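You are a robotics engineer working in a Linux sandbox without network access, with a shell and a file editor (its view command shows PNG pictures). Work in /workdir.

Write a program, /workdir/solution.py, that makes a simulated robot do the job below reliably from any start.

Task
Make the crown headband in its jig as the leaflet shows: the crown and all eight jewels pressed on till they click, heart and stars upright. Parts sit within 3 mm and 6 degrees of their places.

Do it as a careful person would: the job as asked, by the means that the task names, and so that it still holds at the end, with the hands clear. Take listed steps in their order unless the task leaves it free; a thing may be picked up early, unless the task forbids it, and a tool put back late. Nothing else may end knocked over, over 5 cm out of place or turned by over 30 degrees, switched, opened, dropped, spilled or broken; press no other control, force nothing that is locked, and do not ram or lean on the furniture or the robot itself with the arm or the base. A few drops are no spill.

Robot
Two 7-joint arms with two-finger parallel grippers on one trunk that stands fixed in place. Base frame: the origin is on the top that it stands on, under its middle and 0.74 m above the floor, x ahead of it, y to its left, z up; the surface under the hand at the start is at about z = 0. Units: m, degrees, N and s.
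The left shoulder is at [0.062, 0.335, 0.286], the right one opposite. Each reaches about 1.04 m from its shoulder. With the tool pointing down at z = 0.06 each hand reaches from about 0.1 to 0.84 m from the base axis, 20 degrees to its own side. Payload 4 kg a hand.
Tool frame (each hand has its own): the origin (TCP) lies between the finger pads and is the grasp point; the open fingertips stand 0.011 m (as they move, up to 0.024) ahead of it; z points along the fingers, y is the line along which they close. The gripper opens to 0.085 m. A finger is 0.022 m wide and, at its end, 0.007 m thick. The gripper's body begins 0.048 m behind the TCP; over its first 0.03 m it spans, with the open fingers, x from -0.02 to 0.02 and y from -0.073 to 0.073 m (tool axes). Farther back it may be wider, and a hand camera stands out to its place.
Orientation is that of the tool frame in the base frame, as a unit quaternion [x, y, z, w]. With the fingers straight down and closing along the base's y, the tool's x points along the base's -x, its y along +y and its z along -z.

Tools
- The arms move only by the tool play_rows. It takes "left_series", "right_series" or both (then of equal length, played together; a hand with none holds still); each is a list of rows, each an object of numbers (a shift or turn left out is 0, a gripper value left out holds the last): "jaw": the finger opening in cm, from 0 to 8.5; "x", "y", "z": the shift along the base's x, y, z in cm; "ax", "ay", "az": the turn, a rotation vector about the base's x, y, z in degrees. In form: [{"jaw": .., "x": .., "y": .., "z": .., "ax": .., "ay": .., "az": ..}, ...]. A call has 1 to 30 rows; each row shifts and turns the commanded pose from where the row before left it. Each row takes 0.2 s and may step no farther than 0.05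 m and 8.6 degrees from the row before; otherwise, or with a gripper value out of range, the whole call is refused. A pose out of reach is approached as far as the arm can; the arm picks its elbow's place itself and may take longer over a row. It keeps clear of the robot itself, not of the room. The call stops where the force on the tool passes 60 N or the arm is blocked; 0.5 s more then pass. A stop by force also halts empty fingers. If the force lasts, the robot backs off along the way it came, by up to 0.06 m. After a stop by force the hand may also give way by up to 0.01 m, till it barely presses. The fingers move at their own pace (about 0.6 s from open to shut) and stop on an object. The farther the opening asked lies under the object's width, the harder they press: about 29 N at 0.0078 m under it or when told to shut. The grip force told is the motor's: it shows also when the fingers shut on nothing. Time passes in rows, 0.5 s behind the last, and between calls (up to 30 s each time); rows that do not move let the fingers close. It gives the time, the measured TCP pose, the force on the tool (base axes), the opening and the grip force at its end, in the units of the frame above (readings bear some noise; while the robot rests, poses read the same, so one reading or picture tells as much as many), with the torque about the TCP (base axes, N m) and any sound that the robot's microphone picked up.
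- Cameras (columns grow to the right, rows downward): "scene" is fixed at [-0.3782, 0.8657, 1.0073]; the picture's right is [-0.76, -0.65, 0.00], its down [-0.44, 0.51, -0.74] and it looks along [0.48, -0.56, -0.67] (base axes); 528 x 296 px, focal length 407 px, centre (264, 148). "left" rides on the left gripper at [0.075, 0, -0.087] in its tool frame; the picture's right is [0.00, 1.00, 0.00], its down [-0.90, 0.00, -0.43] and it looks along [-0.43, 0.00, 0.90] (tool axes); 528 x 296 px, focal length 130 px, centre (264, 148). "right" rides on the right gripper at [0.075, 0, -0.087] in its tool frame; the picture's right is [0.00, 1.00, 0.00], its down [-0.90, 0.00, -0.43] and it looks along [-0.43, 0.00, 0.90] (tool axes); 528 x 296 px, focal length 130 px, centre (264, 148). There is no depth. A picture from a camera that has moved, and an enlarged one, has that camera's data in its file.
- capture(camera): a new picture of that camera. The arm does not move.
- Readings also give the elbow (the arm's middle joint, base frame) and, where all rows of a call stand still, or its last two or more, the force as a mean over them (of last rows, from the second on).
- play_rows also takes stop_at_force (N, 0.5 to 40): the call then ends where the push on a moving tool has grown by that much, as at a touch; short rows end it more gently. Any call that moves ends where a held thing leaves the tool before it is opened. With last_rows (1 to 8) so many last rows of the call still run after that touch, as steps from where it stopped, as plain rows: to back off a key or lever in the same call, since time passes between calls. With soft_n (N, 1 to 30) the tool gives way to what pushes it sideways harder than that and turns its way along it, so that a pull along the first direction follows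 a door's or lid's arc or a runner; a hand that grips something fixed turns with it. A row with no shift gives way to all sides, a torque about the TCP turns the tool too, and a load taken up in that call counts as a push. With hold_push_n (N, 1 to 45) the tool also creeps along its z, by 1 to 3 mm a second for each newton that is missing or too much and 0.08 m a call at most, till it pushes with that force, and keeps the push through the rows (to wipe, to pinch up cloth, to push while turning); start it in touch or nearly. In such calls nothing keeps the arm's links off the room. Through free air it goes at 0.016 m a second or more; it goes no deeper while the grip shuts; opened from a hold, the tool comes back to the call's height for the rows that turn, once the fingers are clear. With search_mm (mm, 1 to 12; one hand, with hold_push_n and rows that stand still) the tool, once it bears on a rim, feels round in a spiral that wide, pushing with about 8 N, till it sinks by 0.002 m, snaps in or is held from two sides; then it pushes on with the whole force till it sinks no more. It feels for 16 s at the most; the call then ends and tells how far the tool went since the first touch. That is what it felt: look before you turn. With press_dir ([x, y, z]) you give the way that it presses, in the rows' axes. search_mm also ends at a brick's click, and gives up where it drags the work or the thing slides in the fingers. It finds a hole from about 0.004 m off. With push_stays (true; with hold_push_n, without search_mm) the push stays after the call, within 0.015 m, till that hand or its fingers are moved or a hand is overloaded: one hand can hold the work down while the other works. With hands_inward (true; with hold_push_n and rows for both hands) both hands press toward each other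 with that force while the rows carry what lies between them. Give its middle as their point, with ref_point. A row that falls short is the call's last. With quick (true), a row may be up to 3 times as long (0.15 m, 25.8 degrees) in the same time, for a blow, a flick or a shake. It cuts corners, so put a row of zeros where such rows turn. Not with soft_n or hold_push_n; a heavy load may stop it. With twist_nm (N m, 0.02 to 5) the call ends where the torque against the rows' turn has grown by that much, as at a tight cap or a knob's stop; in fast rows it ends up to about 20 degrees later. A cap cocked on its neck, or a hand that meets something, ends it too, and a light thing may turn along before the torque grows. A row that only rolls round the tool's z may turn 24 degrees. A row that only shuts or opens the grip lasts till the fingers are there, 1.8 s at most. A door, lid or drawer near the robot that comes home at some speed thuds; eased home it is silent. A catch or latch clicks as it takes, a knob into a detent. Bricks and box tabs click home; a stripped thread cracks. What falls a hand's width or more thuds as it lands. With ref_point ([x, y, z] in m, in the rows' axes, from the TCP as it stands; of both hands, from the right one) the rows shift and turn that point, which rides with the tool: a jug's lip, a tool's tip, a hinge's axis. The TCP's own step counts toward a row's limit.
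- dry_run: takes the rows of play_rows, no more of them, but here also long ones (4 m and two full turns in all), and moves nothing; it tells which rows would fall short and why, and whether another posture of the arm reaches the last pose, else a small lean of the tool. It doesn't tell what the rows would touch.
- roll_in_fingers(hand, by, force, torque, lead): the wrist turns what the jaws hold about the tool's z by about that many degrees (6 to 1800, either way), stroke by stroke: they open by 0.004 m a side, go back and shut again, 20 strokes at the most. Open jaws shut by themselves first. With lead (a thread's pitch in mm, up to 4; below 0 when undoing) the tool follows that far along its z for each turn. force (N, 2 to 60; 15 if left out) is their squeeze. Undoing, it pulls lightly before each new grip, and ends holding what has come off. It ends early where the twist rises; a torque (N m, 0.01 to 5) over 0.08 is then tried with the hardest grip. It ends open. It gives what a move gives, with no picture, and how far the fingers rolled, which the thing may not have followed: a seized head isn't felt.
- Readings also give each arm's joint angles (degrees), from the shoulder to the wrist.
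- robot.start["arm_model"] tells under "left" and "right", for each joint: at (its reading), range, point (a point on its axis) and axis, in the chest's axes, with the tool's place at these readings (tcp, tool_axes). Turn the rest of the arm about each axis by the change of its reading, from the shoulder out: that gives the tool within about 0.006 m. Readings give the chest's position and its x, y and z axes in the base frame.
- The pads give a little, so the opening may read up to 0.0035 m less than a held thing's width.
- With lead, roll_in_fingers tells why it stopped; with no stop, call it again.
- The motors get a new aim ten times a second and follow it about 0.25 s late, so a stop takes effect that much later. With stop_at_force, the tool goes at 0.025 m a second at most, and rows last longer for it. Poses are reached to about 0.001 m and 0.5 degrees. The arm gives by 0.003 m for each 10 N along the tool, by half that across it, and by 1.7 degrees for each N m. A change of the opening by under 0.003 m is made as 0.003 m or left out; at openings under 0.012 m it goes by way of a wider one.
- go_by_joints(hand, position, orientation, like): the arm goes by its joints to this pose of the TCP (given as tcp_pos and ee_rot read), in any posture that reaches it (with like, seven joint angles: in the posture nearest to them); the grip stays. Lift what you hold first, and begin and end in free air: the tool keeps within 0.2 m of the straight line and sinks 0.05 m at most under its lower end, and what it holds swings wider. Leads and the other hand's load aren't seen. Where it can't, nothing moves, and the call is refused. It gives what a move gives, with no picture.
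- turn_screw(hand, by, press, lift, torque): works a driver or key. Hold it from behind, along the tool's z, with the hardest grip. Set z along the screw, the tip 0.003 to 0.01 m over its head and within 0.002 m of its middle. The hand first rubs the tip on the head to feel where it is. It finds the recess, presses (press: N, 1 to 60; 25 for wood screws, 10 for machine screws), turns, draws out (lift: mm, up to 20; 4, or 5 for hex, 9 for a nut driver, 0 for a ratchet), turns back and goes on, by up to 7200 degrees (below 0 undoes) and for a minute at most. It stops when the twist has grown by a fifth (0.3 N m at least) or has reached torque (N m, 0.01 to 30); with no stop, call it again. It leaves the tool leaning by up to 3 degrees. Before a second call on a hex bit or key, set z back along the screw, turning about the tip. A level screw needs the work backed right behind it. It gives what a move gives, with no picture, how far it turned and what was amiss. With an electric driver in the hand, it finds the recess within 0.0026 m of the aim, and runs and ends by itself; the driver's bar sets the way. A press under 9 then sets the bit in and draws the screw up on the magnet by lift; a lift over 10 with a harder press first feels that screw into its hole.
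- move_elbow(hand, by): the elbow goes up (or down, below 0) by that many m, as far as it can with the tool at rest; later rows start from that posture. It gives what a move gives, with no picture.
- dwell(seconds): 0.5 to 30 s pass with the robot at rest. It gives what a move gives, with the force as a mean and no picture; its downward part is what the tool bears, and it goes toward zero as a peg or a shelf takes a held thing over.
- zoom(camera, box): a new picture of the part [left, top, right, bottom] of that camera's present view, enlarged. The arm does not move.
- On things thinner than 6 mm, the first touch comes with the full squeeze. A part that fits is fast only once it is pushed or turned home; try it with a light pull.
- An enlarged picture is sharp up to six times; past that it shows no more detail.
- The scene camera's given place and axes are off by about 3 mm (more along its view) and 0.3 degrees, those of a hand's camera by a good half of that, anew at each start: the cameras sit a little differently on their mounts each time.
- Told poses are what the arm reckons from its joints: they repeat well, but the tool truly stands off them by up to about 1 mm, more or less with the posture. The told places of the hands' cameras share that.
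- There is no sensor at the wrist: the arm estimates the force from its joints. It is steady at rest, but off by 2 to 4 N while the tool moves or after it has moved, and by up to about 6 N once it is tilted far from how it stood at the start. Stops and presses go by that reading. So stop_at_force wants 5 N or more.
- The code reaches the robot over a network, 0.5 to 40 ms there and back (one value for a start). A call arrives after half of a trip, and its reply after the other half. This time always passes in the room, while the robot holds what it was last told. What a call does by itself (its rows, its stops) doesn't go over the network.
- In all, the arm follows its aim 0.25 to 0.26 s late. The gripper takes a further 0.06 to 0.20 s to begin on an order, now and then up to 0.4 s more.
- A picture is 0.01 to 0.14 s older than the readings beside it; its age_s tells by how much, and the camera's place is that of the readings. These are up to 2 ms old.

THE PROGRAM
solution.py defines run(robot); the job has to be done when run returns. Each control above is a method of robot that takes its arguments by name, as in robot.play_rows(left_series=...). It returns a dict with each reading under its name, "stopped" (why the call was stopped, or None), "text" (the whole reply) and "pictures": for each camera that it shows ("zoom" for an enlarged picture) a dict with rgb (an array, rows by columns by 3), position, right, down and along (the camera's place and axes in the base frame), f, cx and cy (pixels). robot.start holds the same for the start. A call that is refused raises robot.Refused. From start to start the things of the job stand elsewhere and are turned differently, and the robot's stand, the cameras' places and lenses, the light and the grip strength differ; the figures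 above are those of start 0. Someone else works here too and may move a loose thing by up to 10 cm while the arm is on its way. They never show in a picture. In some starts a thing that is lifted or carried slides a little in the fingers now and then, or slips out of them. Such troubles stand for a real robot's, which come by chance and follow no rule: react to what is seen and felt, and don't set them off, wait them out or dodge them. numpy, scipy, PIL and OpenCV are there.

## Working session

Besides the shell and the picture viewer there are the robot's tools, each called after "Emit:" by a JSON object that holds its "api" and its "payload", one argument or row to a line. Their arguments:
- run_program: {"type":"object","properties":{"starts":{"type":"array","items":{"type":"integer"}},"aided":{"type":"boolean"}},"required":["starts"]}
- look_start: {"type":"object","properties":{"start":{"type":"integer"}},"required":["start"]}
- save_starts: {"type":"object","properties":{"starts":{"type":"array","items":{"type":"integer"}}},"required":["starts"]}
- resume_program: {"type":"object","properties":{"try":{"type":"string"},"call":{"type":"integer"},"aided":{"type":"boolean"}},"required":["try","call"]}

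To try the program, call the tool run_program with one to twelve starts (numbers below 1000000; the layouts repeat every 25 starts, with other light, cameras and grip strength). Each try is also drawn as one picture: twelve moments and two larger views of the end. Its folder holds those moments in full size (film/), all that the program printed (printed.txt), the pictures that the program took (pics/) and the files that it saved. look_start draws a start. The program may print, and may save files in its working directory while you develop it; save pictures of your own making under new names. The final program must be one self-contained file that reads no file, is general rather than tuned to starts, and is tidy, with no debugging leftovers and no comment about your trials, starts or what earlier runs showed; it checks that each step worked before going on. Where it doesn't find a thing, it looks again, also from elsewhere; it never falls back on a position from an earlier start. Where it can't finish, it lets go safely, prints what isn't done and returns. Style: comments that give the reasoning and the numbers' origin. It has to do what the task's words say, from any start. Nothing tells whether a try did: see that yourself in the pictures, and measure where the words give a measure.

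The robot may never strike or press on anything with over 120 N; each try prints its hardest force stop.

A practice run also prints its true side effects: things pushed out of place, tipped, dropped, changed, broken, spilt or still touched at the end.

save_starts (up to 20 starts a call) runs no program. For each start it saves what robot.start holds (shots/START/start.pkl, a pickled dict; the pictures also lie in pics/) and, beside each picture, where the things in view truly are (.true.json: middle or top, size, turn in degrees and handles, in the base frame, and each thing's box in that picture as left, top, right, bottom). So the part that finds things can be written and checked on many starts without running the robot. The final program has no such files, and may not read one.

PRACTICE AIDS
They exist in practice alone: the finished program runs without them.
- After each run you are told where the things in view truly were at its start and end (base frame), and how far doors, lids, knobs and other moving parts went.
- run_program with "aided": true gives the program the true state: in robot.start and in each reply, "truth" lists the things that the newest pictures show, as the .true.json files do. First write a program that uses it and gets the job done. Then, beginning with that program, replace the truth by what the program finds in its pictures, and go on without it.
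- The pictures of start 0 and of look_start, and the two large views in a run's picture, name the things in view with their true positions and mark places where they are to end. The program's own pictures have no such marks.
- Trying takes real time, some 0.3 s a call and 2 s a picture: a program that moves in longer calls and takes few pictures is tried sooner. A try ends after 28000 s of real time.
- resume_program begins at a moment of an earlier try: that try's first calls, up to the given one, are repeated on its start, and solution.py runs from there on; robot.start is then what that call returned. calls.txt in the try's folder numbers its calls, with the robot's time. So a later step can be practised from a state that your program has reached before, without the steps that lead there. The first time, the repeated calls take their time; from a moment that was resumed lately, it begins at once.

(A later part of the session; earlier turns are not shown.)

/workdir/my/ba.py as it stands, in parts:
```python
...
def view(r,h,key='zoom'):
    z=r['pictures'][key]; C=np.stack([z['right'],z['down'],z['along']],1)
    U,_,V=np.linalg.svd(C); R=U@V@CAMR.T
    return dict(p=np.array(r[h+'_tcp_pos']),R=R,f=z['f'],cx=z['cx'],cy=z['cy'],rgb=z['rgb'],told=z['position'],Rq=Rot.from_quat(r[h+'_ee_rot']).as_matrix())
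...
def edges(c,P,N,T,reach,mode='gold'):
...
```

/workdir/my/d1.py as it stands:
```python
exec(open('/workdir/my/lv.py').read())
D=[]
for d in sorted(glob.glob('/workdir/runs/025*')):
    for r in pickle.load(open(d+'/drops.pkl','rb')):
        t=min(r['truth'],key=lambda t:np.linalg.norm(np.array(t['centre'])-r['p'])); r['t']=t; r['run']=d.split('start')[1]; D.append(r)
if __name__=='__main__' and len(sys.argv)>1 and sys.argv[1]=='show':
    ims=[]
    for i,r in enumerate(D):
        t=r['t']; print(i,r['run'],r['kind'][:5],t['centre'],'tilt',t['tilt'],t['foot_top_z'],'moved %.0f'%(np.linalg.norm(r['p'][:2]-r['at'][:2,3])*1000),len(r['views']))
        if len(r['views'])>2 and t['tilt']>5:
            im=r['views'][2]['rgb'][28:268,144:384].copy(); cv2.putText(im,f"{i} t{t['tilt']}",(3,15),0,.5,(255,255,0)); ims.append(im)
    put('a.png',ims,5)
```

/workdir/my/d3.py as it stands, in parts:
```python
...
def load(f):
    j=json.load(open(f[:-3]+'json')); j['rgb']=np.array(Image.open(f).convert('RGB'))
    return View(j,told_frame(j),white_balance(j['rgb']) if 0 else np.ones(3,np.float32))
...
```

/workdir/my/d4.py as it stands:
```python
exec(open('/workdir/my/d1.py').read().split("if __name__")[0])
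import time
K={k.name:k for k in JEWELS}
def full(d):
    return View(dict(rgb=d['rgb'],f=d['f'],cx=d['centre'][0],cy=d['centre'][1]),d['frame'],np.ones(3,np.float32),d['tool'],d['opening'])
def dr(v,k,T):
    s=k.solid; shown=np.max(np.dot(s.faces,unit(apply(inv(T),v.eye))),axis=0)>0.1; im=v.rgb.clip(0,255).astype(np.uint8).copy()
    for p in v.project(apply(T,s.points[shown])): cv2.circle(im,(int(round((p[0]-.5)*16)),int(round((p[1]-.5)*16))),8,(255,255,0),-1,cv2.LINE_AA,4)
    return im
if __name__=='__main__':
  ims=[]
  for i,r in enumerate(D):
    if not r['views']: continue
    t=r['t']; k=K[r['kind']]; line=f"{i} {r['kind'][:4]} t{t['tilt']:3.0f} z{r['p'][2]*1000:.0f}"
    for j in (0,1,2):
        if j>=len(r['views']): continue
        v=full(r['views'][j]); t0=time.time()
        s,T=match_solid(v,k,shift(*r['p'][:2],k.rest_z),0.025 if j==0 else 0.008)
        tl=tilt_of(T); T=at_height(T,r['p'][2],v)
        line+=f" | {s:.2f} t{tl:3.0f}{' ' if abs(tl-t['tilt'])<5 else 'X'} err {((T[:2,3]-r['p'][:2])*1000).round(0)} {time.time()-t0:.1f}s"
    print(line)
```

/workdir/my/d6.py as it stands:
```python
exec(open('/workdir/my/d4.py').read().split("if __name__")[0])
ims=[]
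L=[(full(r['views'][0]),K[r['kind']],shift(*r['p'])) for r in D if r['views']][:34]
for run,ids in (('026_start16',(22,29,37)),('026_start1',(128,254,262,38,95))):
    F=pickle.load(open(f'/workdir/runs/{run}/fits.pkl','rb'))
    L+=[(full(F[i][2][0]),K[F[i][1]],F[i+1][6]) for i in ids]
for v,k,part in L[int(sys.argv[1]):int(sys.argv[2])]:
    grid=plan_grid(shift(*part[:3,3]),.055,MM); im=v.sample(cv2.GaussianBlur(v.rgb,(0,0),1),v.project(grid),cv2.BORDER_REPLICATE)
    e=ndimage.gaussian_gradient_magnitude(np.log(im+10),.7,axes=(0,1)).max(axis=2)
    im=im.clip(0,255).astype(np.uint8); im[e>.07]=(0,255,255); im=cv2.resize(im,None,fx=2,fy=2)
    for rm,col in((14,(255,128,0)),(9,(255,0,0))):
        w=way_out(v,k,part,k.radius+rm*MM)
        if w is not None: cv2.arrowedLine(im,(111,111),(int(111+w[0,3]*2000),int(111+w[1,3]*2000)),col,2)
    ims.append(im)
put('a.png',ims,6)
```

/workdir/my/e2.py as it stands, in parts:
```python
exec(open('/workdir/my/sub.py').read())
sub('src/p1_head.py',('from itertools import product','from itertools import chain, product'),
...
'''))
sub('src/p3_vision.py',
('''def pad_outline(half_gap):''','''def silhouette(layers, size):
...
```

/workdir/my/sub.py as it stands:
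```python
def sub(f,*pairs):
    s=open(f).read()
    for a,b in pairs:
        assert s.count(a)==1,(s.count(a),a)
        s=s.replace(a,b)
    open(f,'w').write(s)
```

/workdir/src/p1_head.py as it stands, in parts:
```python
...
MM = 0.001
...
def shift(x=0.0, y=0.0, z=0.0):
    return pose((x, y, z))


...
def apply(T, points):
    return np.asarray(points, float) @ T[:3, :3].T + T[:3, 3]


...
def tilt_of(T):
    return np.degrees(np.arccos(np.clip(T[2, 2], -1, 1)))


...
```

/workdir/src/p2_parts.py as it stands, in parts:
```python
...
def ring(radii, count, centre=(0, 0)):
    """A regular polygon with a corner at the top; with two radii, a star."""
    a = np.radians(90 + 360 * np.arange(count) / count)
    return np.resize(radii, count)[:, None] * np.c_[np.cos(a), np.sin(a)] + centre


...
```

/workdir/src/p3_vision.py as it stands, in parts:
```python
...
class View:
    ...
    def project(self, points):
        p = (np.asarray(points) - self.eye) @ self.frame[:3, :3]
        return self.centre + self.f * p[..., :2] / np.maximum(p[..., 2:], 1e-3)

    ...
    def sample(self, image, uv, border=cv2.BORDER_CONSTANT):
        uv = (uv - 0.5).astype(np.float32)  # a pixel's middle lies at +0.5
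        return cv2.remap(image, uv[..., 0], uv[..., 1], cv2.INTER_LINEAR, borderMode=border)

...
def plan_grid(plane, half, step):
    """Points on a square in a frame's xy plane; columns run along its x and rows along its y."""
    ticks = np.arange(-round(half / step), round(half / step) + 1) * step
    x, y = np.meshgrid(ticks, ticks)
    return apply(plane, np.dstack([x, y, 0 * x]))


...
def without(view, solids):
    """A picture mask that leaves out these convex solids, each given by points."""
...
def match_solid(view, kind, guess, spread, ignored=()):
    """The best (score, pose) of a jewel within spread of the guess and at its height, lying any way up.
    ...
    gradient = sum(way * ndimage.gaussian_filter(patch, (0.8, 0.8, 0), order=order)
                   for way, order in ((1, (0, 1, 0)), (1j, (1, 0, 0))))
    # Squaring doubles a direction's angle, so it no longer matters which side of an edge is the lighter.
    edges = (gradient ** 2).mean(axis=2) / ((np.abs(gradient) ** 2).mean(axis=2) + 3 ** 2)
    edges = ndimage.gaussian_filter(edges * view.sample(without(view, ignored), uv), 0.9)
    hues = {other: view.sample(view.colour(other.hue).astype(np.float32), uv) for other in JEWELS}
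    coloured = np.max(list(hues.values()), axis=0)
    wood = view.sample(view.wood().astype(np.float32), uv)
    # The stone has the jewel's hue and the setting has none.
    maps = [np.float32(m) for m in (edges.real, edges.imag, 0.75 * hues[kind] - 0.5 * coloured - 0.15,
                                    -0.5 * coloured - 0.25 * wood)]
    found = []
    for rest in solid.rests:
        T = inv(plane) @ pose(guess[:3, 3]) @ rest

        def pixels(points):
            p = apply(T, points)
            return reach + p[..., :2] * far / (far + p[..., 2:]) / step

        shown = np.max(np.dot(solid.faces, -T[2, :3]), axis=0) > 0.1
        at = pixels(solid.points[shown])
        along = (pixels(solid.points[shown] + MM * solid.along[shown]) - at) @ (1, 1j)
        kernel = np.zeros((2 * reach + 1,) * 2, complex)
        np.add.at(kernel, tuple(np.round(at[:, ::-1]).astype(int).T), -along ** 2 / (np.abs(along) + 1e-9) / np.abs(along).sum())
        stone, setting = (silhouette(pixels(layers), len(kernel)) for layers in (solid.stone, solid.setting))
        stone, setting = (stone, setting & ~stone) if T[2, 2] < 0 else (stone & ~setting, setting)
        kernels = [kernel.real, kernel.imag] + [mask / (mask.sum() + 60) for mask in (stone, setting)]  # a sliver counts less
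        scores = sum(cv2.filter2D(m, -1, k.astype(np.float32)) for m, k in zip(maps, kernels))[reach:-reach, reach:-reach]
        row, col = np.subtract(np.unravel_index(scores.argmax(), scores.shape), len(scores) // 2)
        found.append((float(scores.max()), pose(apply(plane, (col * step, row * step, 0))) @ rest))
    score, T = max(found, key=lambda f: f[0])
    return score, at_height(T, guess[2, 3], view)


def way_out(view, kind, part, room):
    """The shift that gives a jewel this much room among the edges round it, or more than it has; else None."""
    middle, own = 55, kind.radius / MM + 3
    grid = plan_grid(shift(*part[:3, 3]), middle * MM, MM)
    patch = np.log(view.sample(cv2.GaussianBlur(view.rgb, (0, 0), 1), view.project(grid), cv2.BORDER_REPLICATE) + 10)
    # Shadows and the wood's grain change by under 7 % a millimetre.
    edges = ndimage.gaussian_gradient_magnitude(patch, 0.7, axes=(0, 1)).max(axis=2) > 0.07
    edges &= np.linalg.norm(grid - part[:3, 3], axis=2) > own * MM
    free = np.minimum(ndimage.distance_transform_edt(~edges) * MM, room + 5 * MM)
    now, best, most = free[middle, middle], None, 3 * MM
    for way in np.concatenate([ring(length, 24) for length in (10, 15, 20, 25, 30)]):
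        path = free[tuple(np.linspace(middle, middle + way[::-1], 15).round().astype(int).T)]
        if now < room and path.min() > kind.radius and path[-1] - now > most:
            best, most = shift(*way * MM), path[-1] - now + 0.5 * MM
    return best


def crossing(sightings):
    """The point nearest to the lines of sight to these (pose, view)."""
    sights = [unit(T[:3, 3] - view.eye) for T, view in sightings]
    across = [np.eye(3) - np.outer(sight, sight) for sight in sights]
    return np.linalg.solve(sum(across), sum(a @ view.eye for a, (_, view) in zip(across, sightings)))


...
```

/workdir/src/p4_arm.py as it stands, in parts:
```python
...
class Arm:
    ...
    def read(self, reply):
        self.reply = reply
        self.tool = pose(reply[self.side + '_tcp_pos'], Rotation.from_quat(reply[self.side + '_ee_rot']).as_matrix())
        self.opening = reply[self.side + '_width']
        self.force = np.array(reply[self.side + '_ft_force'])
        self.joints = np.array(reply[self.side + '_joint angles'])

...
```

View /workdir/pics/a.png

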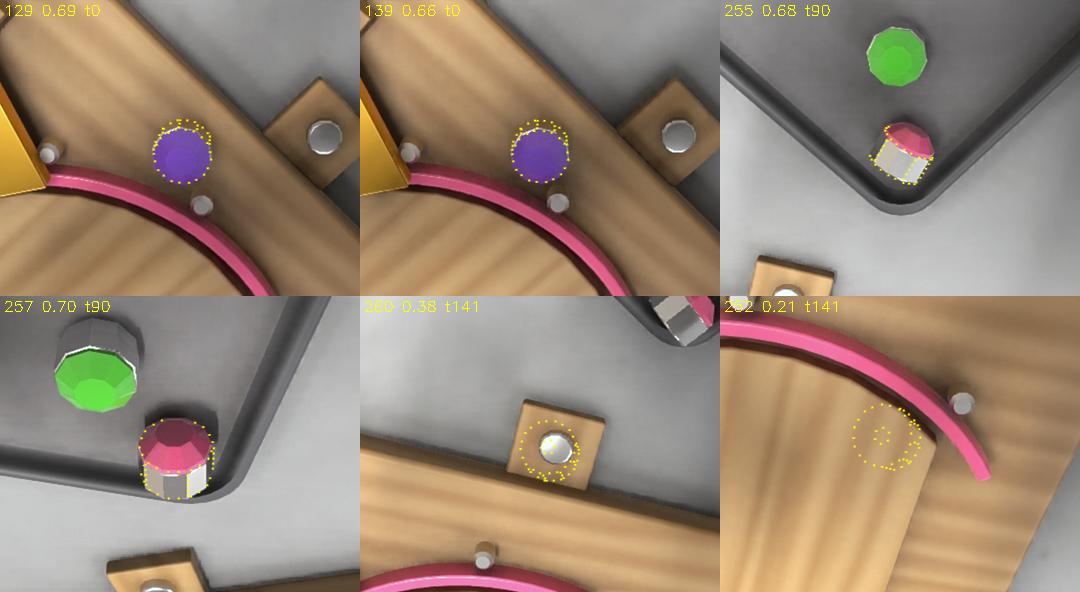

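```bash
cd /workdir && python3 - <<'EOF'
exec(open('my/sub.py').read())
sub('src/p3_vision.py',
("""    # The stone has the jewel's hue and the setting has none.
    maps = [np.float32(m) for m in (edges.real, edges.imag, 0.75 * hues[kind] - 0.5 * coloured - 0.15,
                                    -0.5 * coloured - 0.25 * wood)]
""","""    # The stone has the jewel's hue and the setting none; it may mirror the wood, but not when its base is up.
    maps = [np.float32(m) for m in (edges.real, edges.imag, 0.75 * hues[kind] - 0.5 * coloured - 0.15)]
    plain = {base_up: np.float32(-0.5 * coloured - 0.4 * wood * base_up) for base_up in (False, True)}
"""),
("""        scores = sum(cv2.filter2D(m, -1, k.astype(np.float32)) for m, k in zip(maps, kernels))[reach:-reach, reach:-reach]
""","""        scores = sum(cv2.filter2D(m, -1, np.float32(k)) for m, k in zip(maps + [plain[tilt_of(rest) > 100]], kernels))
        scores = scores[reach:-reach, reach:-reach]
"""))
s=open('my/d6.py').read().replace("""open('/workdir/my/d4.py').read().split("if __name__")[0]""","""open('/workdir/my/d4.py').read().split("\\nif __name__")[0]""")
open('my/d6.py','w').write(s)
EOF
python3 my/d6.py 0 42
```

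```text
(no output)
```

View /workdir/pics/a.png

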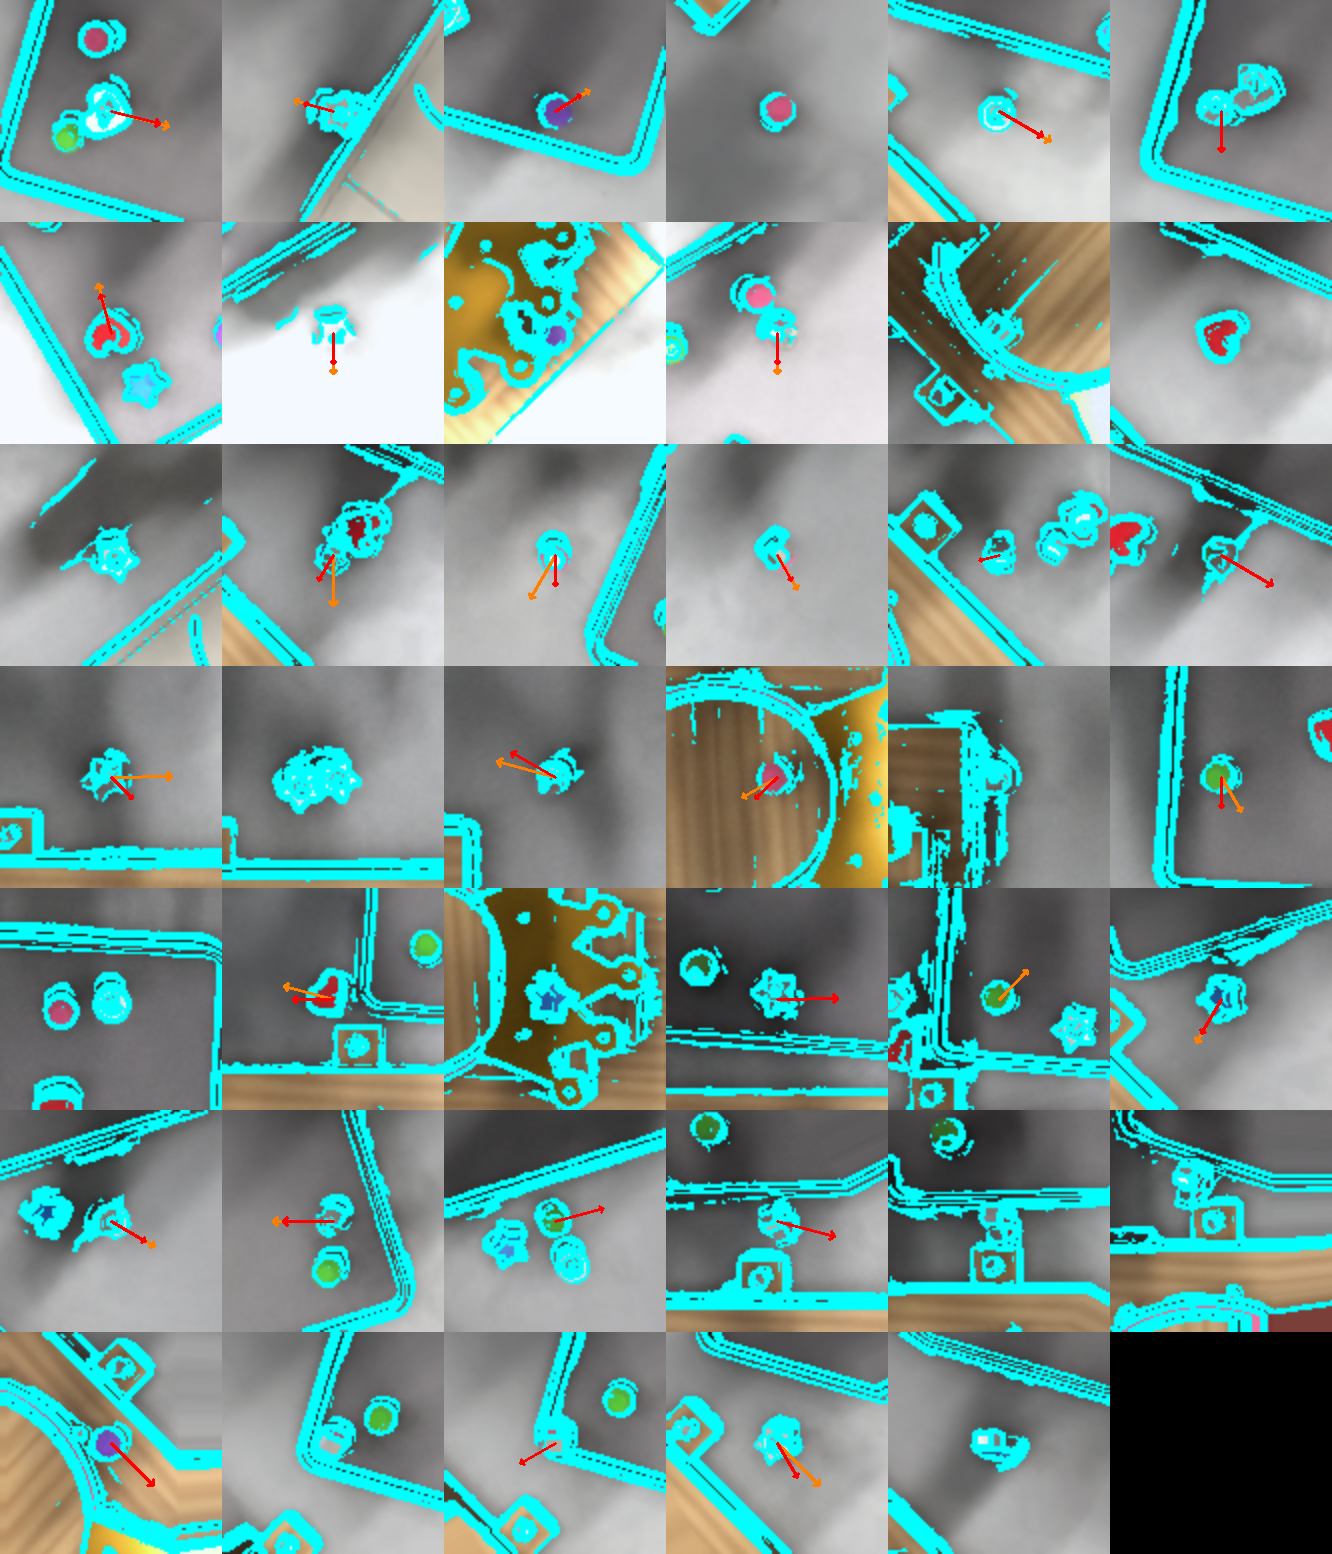

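```bash
cd /workdir && python3 - <<'EOF'
exec(open('my/sub.py').read())
s=open('src/p3_vision.py').read()
a=s.index("def way_out("); b=s.index("def crossing(")
s=s[:a]+'''def way_out(view, kind, part, room):
    """The shift that gives a jewel more room among the edges round it; None if it has this much, or can't gain."""
    middle = 55
    uv = view.project(plan_grid(shift(*part[:3, 3]), middle * MM, MM))
    patch = view.sample(cv2.GaussianBlur(view.rgb, (0, 0), 1.5), uv, cv2.BORDER_REPLICATE)
    # The limit is a change of 12 % a millimetre, which shadows and the wood's grain stay under.
    edges = cv2.Canny(np.uint8(70 * np.log(1 + patch.clip(0, 300) / 10)), 67, 67, L2gradient=True)
    own = apply(part, np.r_[kind.solid.setting, kind.solid.stone].reshape(-1, 3))
    edges = (edges > 0) & (ndimage.distance_transform_edt(view.sample(without(view, [own]), uv)) > 3)
    free = np.minimum(ndimage.distance_transform_edt(~edges) * MM, room + 6 * MM)
    now, best, most = free[middle, middle], None, 3 * MM
    for way in np.concatenate([ring(length, 24) for length in (10, 15, 20, 25, 30)]):
        path = free[tuple(np.linspace(middle, middle + way[::-1], 15).round().astype(int).T)]
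        if now < room and path.min() > min(now, kind.radius) - 2 * MM and path[-1] - now > most:
            best, most = shift(*way * MM), path[-1] - now + 0.5 * MM
    way_out.edges = edges
    return best


'''+s[b:]
open('src/p3_vision.py','w').write(s)
s=open('my/d6.py').read()
s=s.replace("L=[(full(r['views'][0]),K[r['kind']],shift(*r['p'])) for r in D if r['views']][:34]","""import os
if not os.path.exists('/tmp/L.pkl'): pickle.dump([match_solid(full(r['views'][1]),K[r['kind']],shift(*r['p']),.007)[1] for r in D if r['views']],open('/tmp/L.pkl','wb'))
L=[(full(r['views'][0]),K[r['kind']],T) for r,T in zip([r for r in D if r['views']],pickle.load(open('/tmp/L.pkl','rb')))]""")
s=s.replace("im[e>.07]=","way_out(v,k,part,.01); im[way_out.edges]=").replace("(9,(255,0,0))","(8,(255,0,0))")
open('my/d6.py','w').write(s)
EOF
python3 my/d6.py 0 42
```

```text
(no output)
```

View /workdir/pics/a.png

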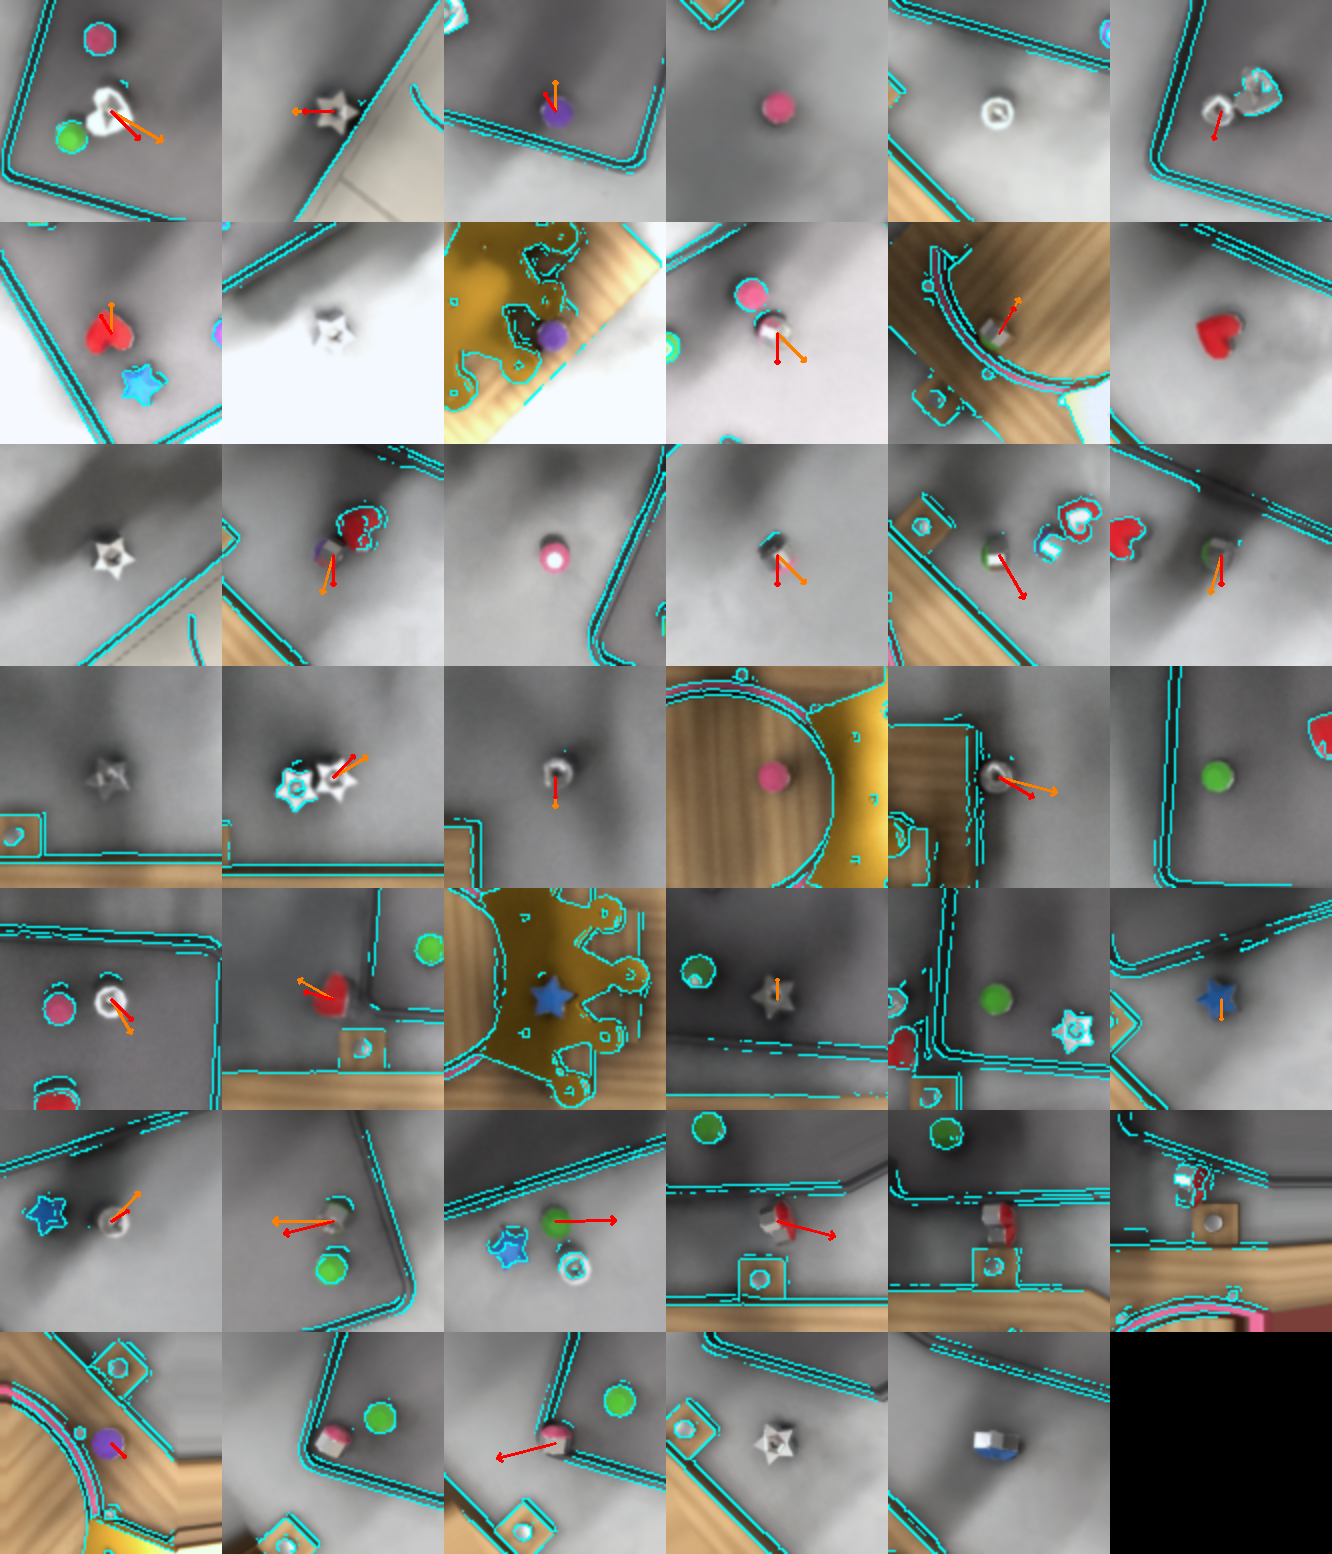

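```bash
cd /workdir && wc -l src/*.py && cat build.sh && cat src/p1_head.py src/p2_parts.py
```

```text
   91 src/p1_head.py
  182 src/p2_parts.py
  458 src/p3_vision.py
  193 src/p4_arm.py
  706 src/p5_job.py
 1630 total
#!/bin/bash
cd /workdir
if [ "$1" = final ]; then cat src/p[1-9]*.py > solution.py; else cat src/p[1-9]*.py my/dbg.py "$@" > solution.py; fi
python3 -m py_compile solution.py && wc -l solution.py
"""Make the crown headband in its jig: the crown first, then the heart, the stars and the round jewels.

The hand cameras are calibrated on their own finger pads. Each part is found by its colour and
then measured by fitting its known outline to the edges in enlarged pictures: where it lies, how
it sits in the fingers, and where it has to go. A part counts as done when it has clicked and is
seen in its place. A jewel that slips out and falls over is searched for by its edges and tipped
upright on the tray. Lengths are in metres and angles in degrees unless noted.
"""
import re
from itertools import chain, product

import cv2
import numpy as np
from scipy import ndimage
from scipy.optimize import least_squares
from scipy.spatial.transform import Rotation

MM = 0.001


# ---------------------------------------------------------------------------------------------
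# Poses, as 4 x 4 matrices
# ---------------------------------------------------------------------------------------------

def pose(position=(0, 0, 0), rotation=np.eye(3)):
    T = np.eye(4)
    T[:3, :3], T[:3, 3] = rotation, position
    return T


def shift(x=0.0, y=0.0, z=0.0):
    return pose((x, y, z))


def turn(axis, degrees):
    return pose(rotation=Rotation.from_euler(axis, degrees, degrees=True).as_matrix())


def nudge(step):
    """The pose for three shifts and a rotation vector in radians."""
    return pose(step[:3], Rotation.from_rotvec(step[3:]).as_matrix())


def inv(T):
    return np.linalg.inv(T)


def apply(T, points):
    return np.asarray(points, float) @ T[:3, :3].T + T[:3, 3]


def unit(v):
    return v / np.linalg.norm(v, axis=-1, keepdims=True)


def wrap(angle, period=360.0):
    return (angle + period / 2) % period - period / 2


def yaw_of(T):
    return np.degrees(np.arctan2(T[1, 0], T[0, 0]))


def tilt_of(T):
    return np.degrees(np.arccos(np.clip(T[2, 2], -1, 1)))


def turn_between(A, B):
    """Rotation vector in degrees and base axes that takes A's orientation to B's."""
    return Rotation.from_matrix(B[:3, :3] @ A[:3, :3].T).as_rotvec(degrees=True)


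def flat(x, y, z, yaw):
    return shift(x, y, z) @ turn('z', yaw)


def raised(T, by):
    return shift(z=by) @ T


def distance(A, B):
    return np.linalg.norm(A[:3, 3] - B[:3, 3])


def angle(A, B):
    return np.linalg.norm(turn_between(A, B))


# The fingers straight down, closing along y, with the camera on the -x side.
DOWN = turn('y', 180)

# ---------------------------------------------------------------------------------------------
# The parts' shapes, measured in rectified close-ups. In each part's frame y points to its top
# as the leaflet draws it, z out of its face, and the outline lies in z = 0.
# ---------------------------------------------------------------------------------------------

class Outline:
    """Points along edges, each with the edge's direction and the direction out of the shape."""

    def __init__(self, points, along, outward):
        self.points, self.along, self.outward = (np.array(a, float) for a in (points, along, outward))

    @classmethod
    def of_polygon(cls, corners, spacing, margin):
        """Corners in mm, anticlockwise; a margin is left at each corner, where edges blur together."""
        points, along = [], []
        for a, b in zip(corners, np.roll(corners, -1, axis=0)):
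            length = np.linalg.norm(b - a)
            count = max(1, round((length - 2 * margin) / spacing))
            for s in margin + (np.arange(count) + 0.5) / count * (length - 2 * margin):
                points.append([*(a + (b - a) * s / length), 0])
                along.append([*((b - a) / length), 0])
        return cls(np.array(points) * MM, along, np.cross(along, [0, 0, 1]))

    def where(self, keep):
        return Outline(self.points[keep], self.along[keep], self.outward[keep])

    def hollow(self):
        return Outline(self.points, self.along, -self.outward)

    def __add__(self, other):
        return Outline(np.r_[self.points, other.points], np.r_[self.along, other.along],
                       np.r_[self.outward, other.outward])


def mirrored(right_half):
    """The polygon that is symmetric about x = 0, from its right half listed bottom to top."""
    return np.array(right_half + [(-x, y) for x, y in right_half[::-1] if x], float)


def ring(radii, count, centre=(0, 0)):
    """A regular polygon with a corner at the top; with two radii, a star."""
    a = np.radians(90 + 360 * np.arange(count) / count)
    return np.resize(radii, count)[:, None] * np.c_[np.cos(a), np.sin(a)] + centre


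# The crown: a plate with five spikes, each ending in a disc. Its frame lies in the top face.
DISCS = [(-60.0, 5.8), (-32.0, 23.8), (0.0, 37.0), (32.0, 23.8), (60.0, 5.8)]
DISC_RADIUS = 8.85
CROWN_ARC_Y = -28.5
CROWN_BODY = mirrored([(10.0, CROWN_ARC_Y), (26.6, -33.2), (41.1, -42.3), DISCS[4], (40.2, -3.8),
                       DISCS[3], (15.0, 9.5), DISCS[2]])
CROWN_POLYGONS = [CROWN_BODY] + [ring(DISC_RADIUS, 24, c) for c in DISCS]
CROWN_THICK, PEGS = 7.0 * MM, 7.0 * MM
BETWEEN_PEGS = (0, -18.0 * MM, 0)


def crown_outline():
    body = Outline.of_polygon(CROWN_BODY, 1.6, 1.5)
    from_discs = np.linalg.norm(body.points[:, None, :2] / MM - DISCS, axis=2).min(axis=1)
    outline = body.where(from_discs > DISC_RADIUS + 1.5)
    for corners in CROWN_POLYGONS[1:]:
        disc = Outline.of_polygon(corners, 3, 0)
        depth = [cv2.pointPolygonTest(CROWN_BODY.astype(np.float32), tuple(p[:2] / MM), True) for p in disc.points]
        outline += disc.where(np.array(depth) < -1.5)
    return outline


CROWN_OUTLINE = crown_outline()

# The band's tab. Its frame lies in the top face, midway between the two holes.
TAB_Z = 20.0 * MM
HOLE_X = 15.0
TAB_CORNERS = mirrored([(24.0, -8.0), (24.0, 7.0)])
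HOLES = [ring(3.05, 16, (x, 0)) for x in (-HOLE_X, HOLE_X)]
BAND = mirrored([(0, -11.5), (16, -14), (31, -22), (45, -37), (54, -57), (56, -78), (52, -100), (41, -123),
                 (44, -125), (55, -102), (60, -78), (57.5, -56), (48, -35), (33, -19), (17, -10.5), (0, -8)])


def tab_outline():
    rim = Outline.of_polygon(TAB_CORNERS, 1.0, 1.5)
    outline = rim.where(rim.outward[:, 1] > -0.5)  # the lower side runs into the band
    for corners in HOLES:
        outline += Outline.of_polygon(corners, 2, 0).hollow()
    return outline


TAB_OUTLINE = tab_outline()
BAND_HUE = 338
BLOCK = shift(0, -70 * MM, -2 * MM)  # the middle of the flat block that the band is bent round
# Where the crown's frame lies when its pegs are home in the holes.
CROWN_SEAT = shift(y=-BETWEEN_PEGS[1], z=7.5 * MM)

# A jewel is a faceted stone on an upright silver setting. Its frame lies over the socket,
# level with the stone's rim; the polygons are that rim.
SETTING = 8.3 * MM
STONE = 3.7 * MM
STUD = 3.7 * MM  # how far a stud of the crown goes into the socket
TRAY_Z = 4.0 * MM
PAD_WIDTH, PAD_THICK = 22.0 * MM, 8.0 * MM


class Grip:
    """The pads laid against a shape: they close along its y turned by angle, across mm to the side."""

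    def __init__(self, polygons, angle, across=0.0, cost=0.0):
        edge = np.concatenate([Outline.of_polygon(p, 0.2, 0).points for p in polygons])
        x, y, _ = apply(turn('z', -angle), edge).T
        y = y[np.abs(x - across * MM) < PAD_WIDTH / 2]
        self.angle, self.width, self.cost = angle, np.ptp(y), cost
        self.frame = turn('z', angle) @ shift(across * MM, y.min() + self.width / 2)


class Solid:
    """A jewel in space, about the middle of its setting, to know it by when it lies any way up.

    postures: each (tilt, turn about its own axis) in which it can rest, besides upright and upside down.
    """

    def __init__(self, corners, symmetry, postures):
        def layer(scale, z):
            return np.c_[corners * scale * MM, np.full(len(corners), z)]

        half, down = SETTING / 2, np.array([0, 0, -1.0])
        self.setting = np.array([layer(1, -half), layer(1, half)])
        self.stone = np.array([layer(0.95, half), layer(0.5, half + STONE)])
        rim, socket = Outline.of_polygon(corners, 1, 0.3), Outline.of_polygon(ring(2, 12), 1, 0)
        sides = Outline.of_polygon(corners, np.inf, 0).outward
        # Points on its edges: place, direction, and the normals of the two faces that meet there.
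        edges = [(rim.points - half * down, rim.along, rim.outward, unit(rim.outward - down)),
                 (rim.points + half * down, rim.along, rim.outward, down),
                 (socket.points + half * down, socket.along, down, down)]
        edges += [(layer(1, z * half), down, sides, np.roll(sides, 1, axis=0)) for z in np.linspace(-0.75, 0.75, 5)]
        self.points, self.along, *self.faces = np.concatenate([np.broadcast_arrays(*e) for e in edges], axis=1)
        self.rests = [turn('z', a) @ turn('x', tilt) for tilt in (0, 180) for a in range(0, symmetry, 6)]
        self.rests += [turn('z', a) @ turn('x', tilt) @ turn('z', b) for tilt, b in postures for a in range(0, 360, 10)]

    def height(self, T):
        """How far the middle is over the ground when the jewel is turned like T."""
        return -(np.r_[self.setting, self.stone] @ T[2, :3]).min()


class Kind:
    """A kind of part. Its sides go down by thick; rest_z is its frame's usual height at the start."""

    def __init__(self, name, hue, polygons, outline, symmetry, thick, rest_z, grips, solid=None):
        self.name, self.hue, self.polygons, self.outline, self.solid = name, hue, polygons, outline, solid
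        self.symmetry, self.thick, self.rest_z = symmetry, thick, rest_z
        self.grips = [Grip(polygons, *grip) for grip in grips]
        self.radius = np.linalg.norm(outline.points, axis=1).max()


def jewel(name, hue, corners, symmetry, grips, postures):
    return Kind(name, hue, [corners], Outline.of_polygon(corners, 0.6, 0.7), symmetry, SETTING, TRAY_Z + SETTING, grips,
                Solid(corners, symmetry, postures))


# Each spike of the crown stands square on a piece of its arc, which gives five grips. The outer
# ones cost more: the crown tends to pivot in them when it is pressed.
CROWN = Kind('crown', None, CROWN_POLYGONS, CROWN_OUTLINE, 360, CROWN_THICK, 18 * MM,
             [(0, 0, 0), (-15.8, 25, 3), (15.8, -25, 3), (-32.1, 48, 8), (32.1, -48, 8)])
# The jewels are held point against two points, or by a flat: either way they can't turn.
# They can rest on each side that lies under their middle, and a round one on a facet too.
HEART = jewel('red heart', 358, mirrored([(0, -11.8), (6.0, -6.8), (10.6, -1.05), (11.75, 3.75), (9.3, 8.6),
                                          (4.85, 9.4), (0, 5.6)]), 360, [(0,), (51.3, 0, 6), (-51.3, 0, 6)],
              [(90, side) for side in (51.3, -51.3, 116.8, -116.8, 180)])
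STAR = jewel('blue star', 212, ring((11.3, 6.3), 10), 72, [(0,)], [(90, 0)])
PURPLE, PINK, GREEN = (jewel(name + ' round jewel', hue, ring(7.7, 10), 36, [(18,)], [(90, 18), (141, 18)])
                       for name, hue in (('purple', 268), ('pink', 340), ('green', 110)))
JEWELS = [HEART, STAR, PURPLE, PINK, GREEN]

# The leaflet's steps 3, 4 and 5 in their order: which jewel goes on which stud of the crown (mm).
STEPS = [(HEART, (0.0, -8.0)), (STAR, (-30.0, -17.1)), (STAR, (30.0, -17.1)), (PURPLE, DISCS[2]),
         (PINK, DISCS[1]), (PINK, DISCS[3]), (GREEN, DISCS[0]), (GREEN, DISCS[4])]

# The leaflet stands like an easel. Its frame lies in the middle of its front bottom edge, with y
# pointing back. It is known by where its face is coloured and where blank (mm across, mm up).
LEAFLET_HALF_WIDTH, LEAFLET_HEIGHT, LEAFLET_DEPTH, LEAFLET_SLOPE = 0.21, 0.265, 0.195, 60.0
LEAFLET_COLOURED = [(-148, 228), (-48, 214), (15, 178), (45, 175), (80, 170), (52, 203), (158, 215), (88, 258),
                    (190, 258), (-150, 75), (-40, 98), (-8, 92), (128, 87), (-140, 131)]
LEAFLET_BLANK = [(-152, 185), (-57, 168), (147, 168), (-160, 32), (-35, 42), (128, 42), (-90, 110), (35, 50),
                 (75, 70), (185, 70), (-70, 255), (30, 245), (135, 288), (60, 20), (-90, 20), (190, 20)]
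```

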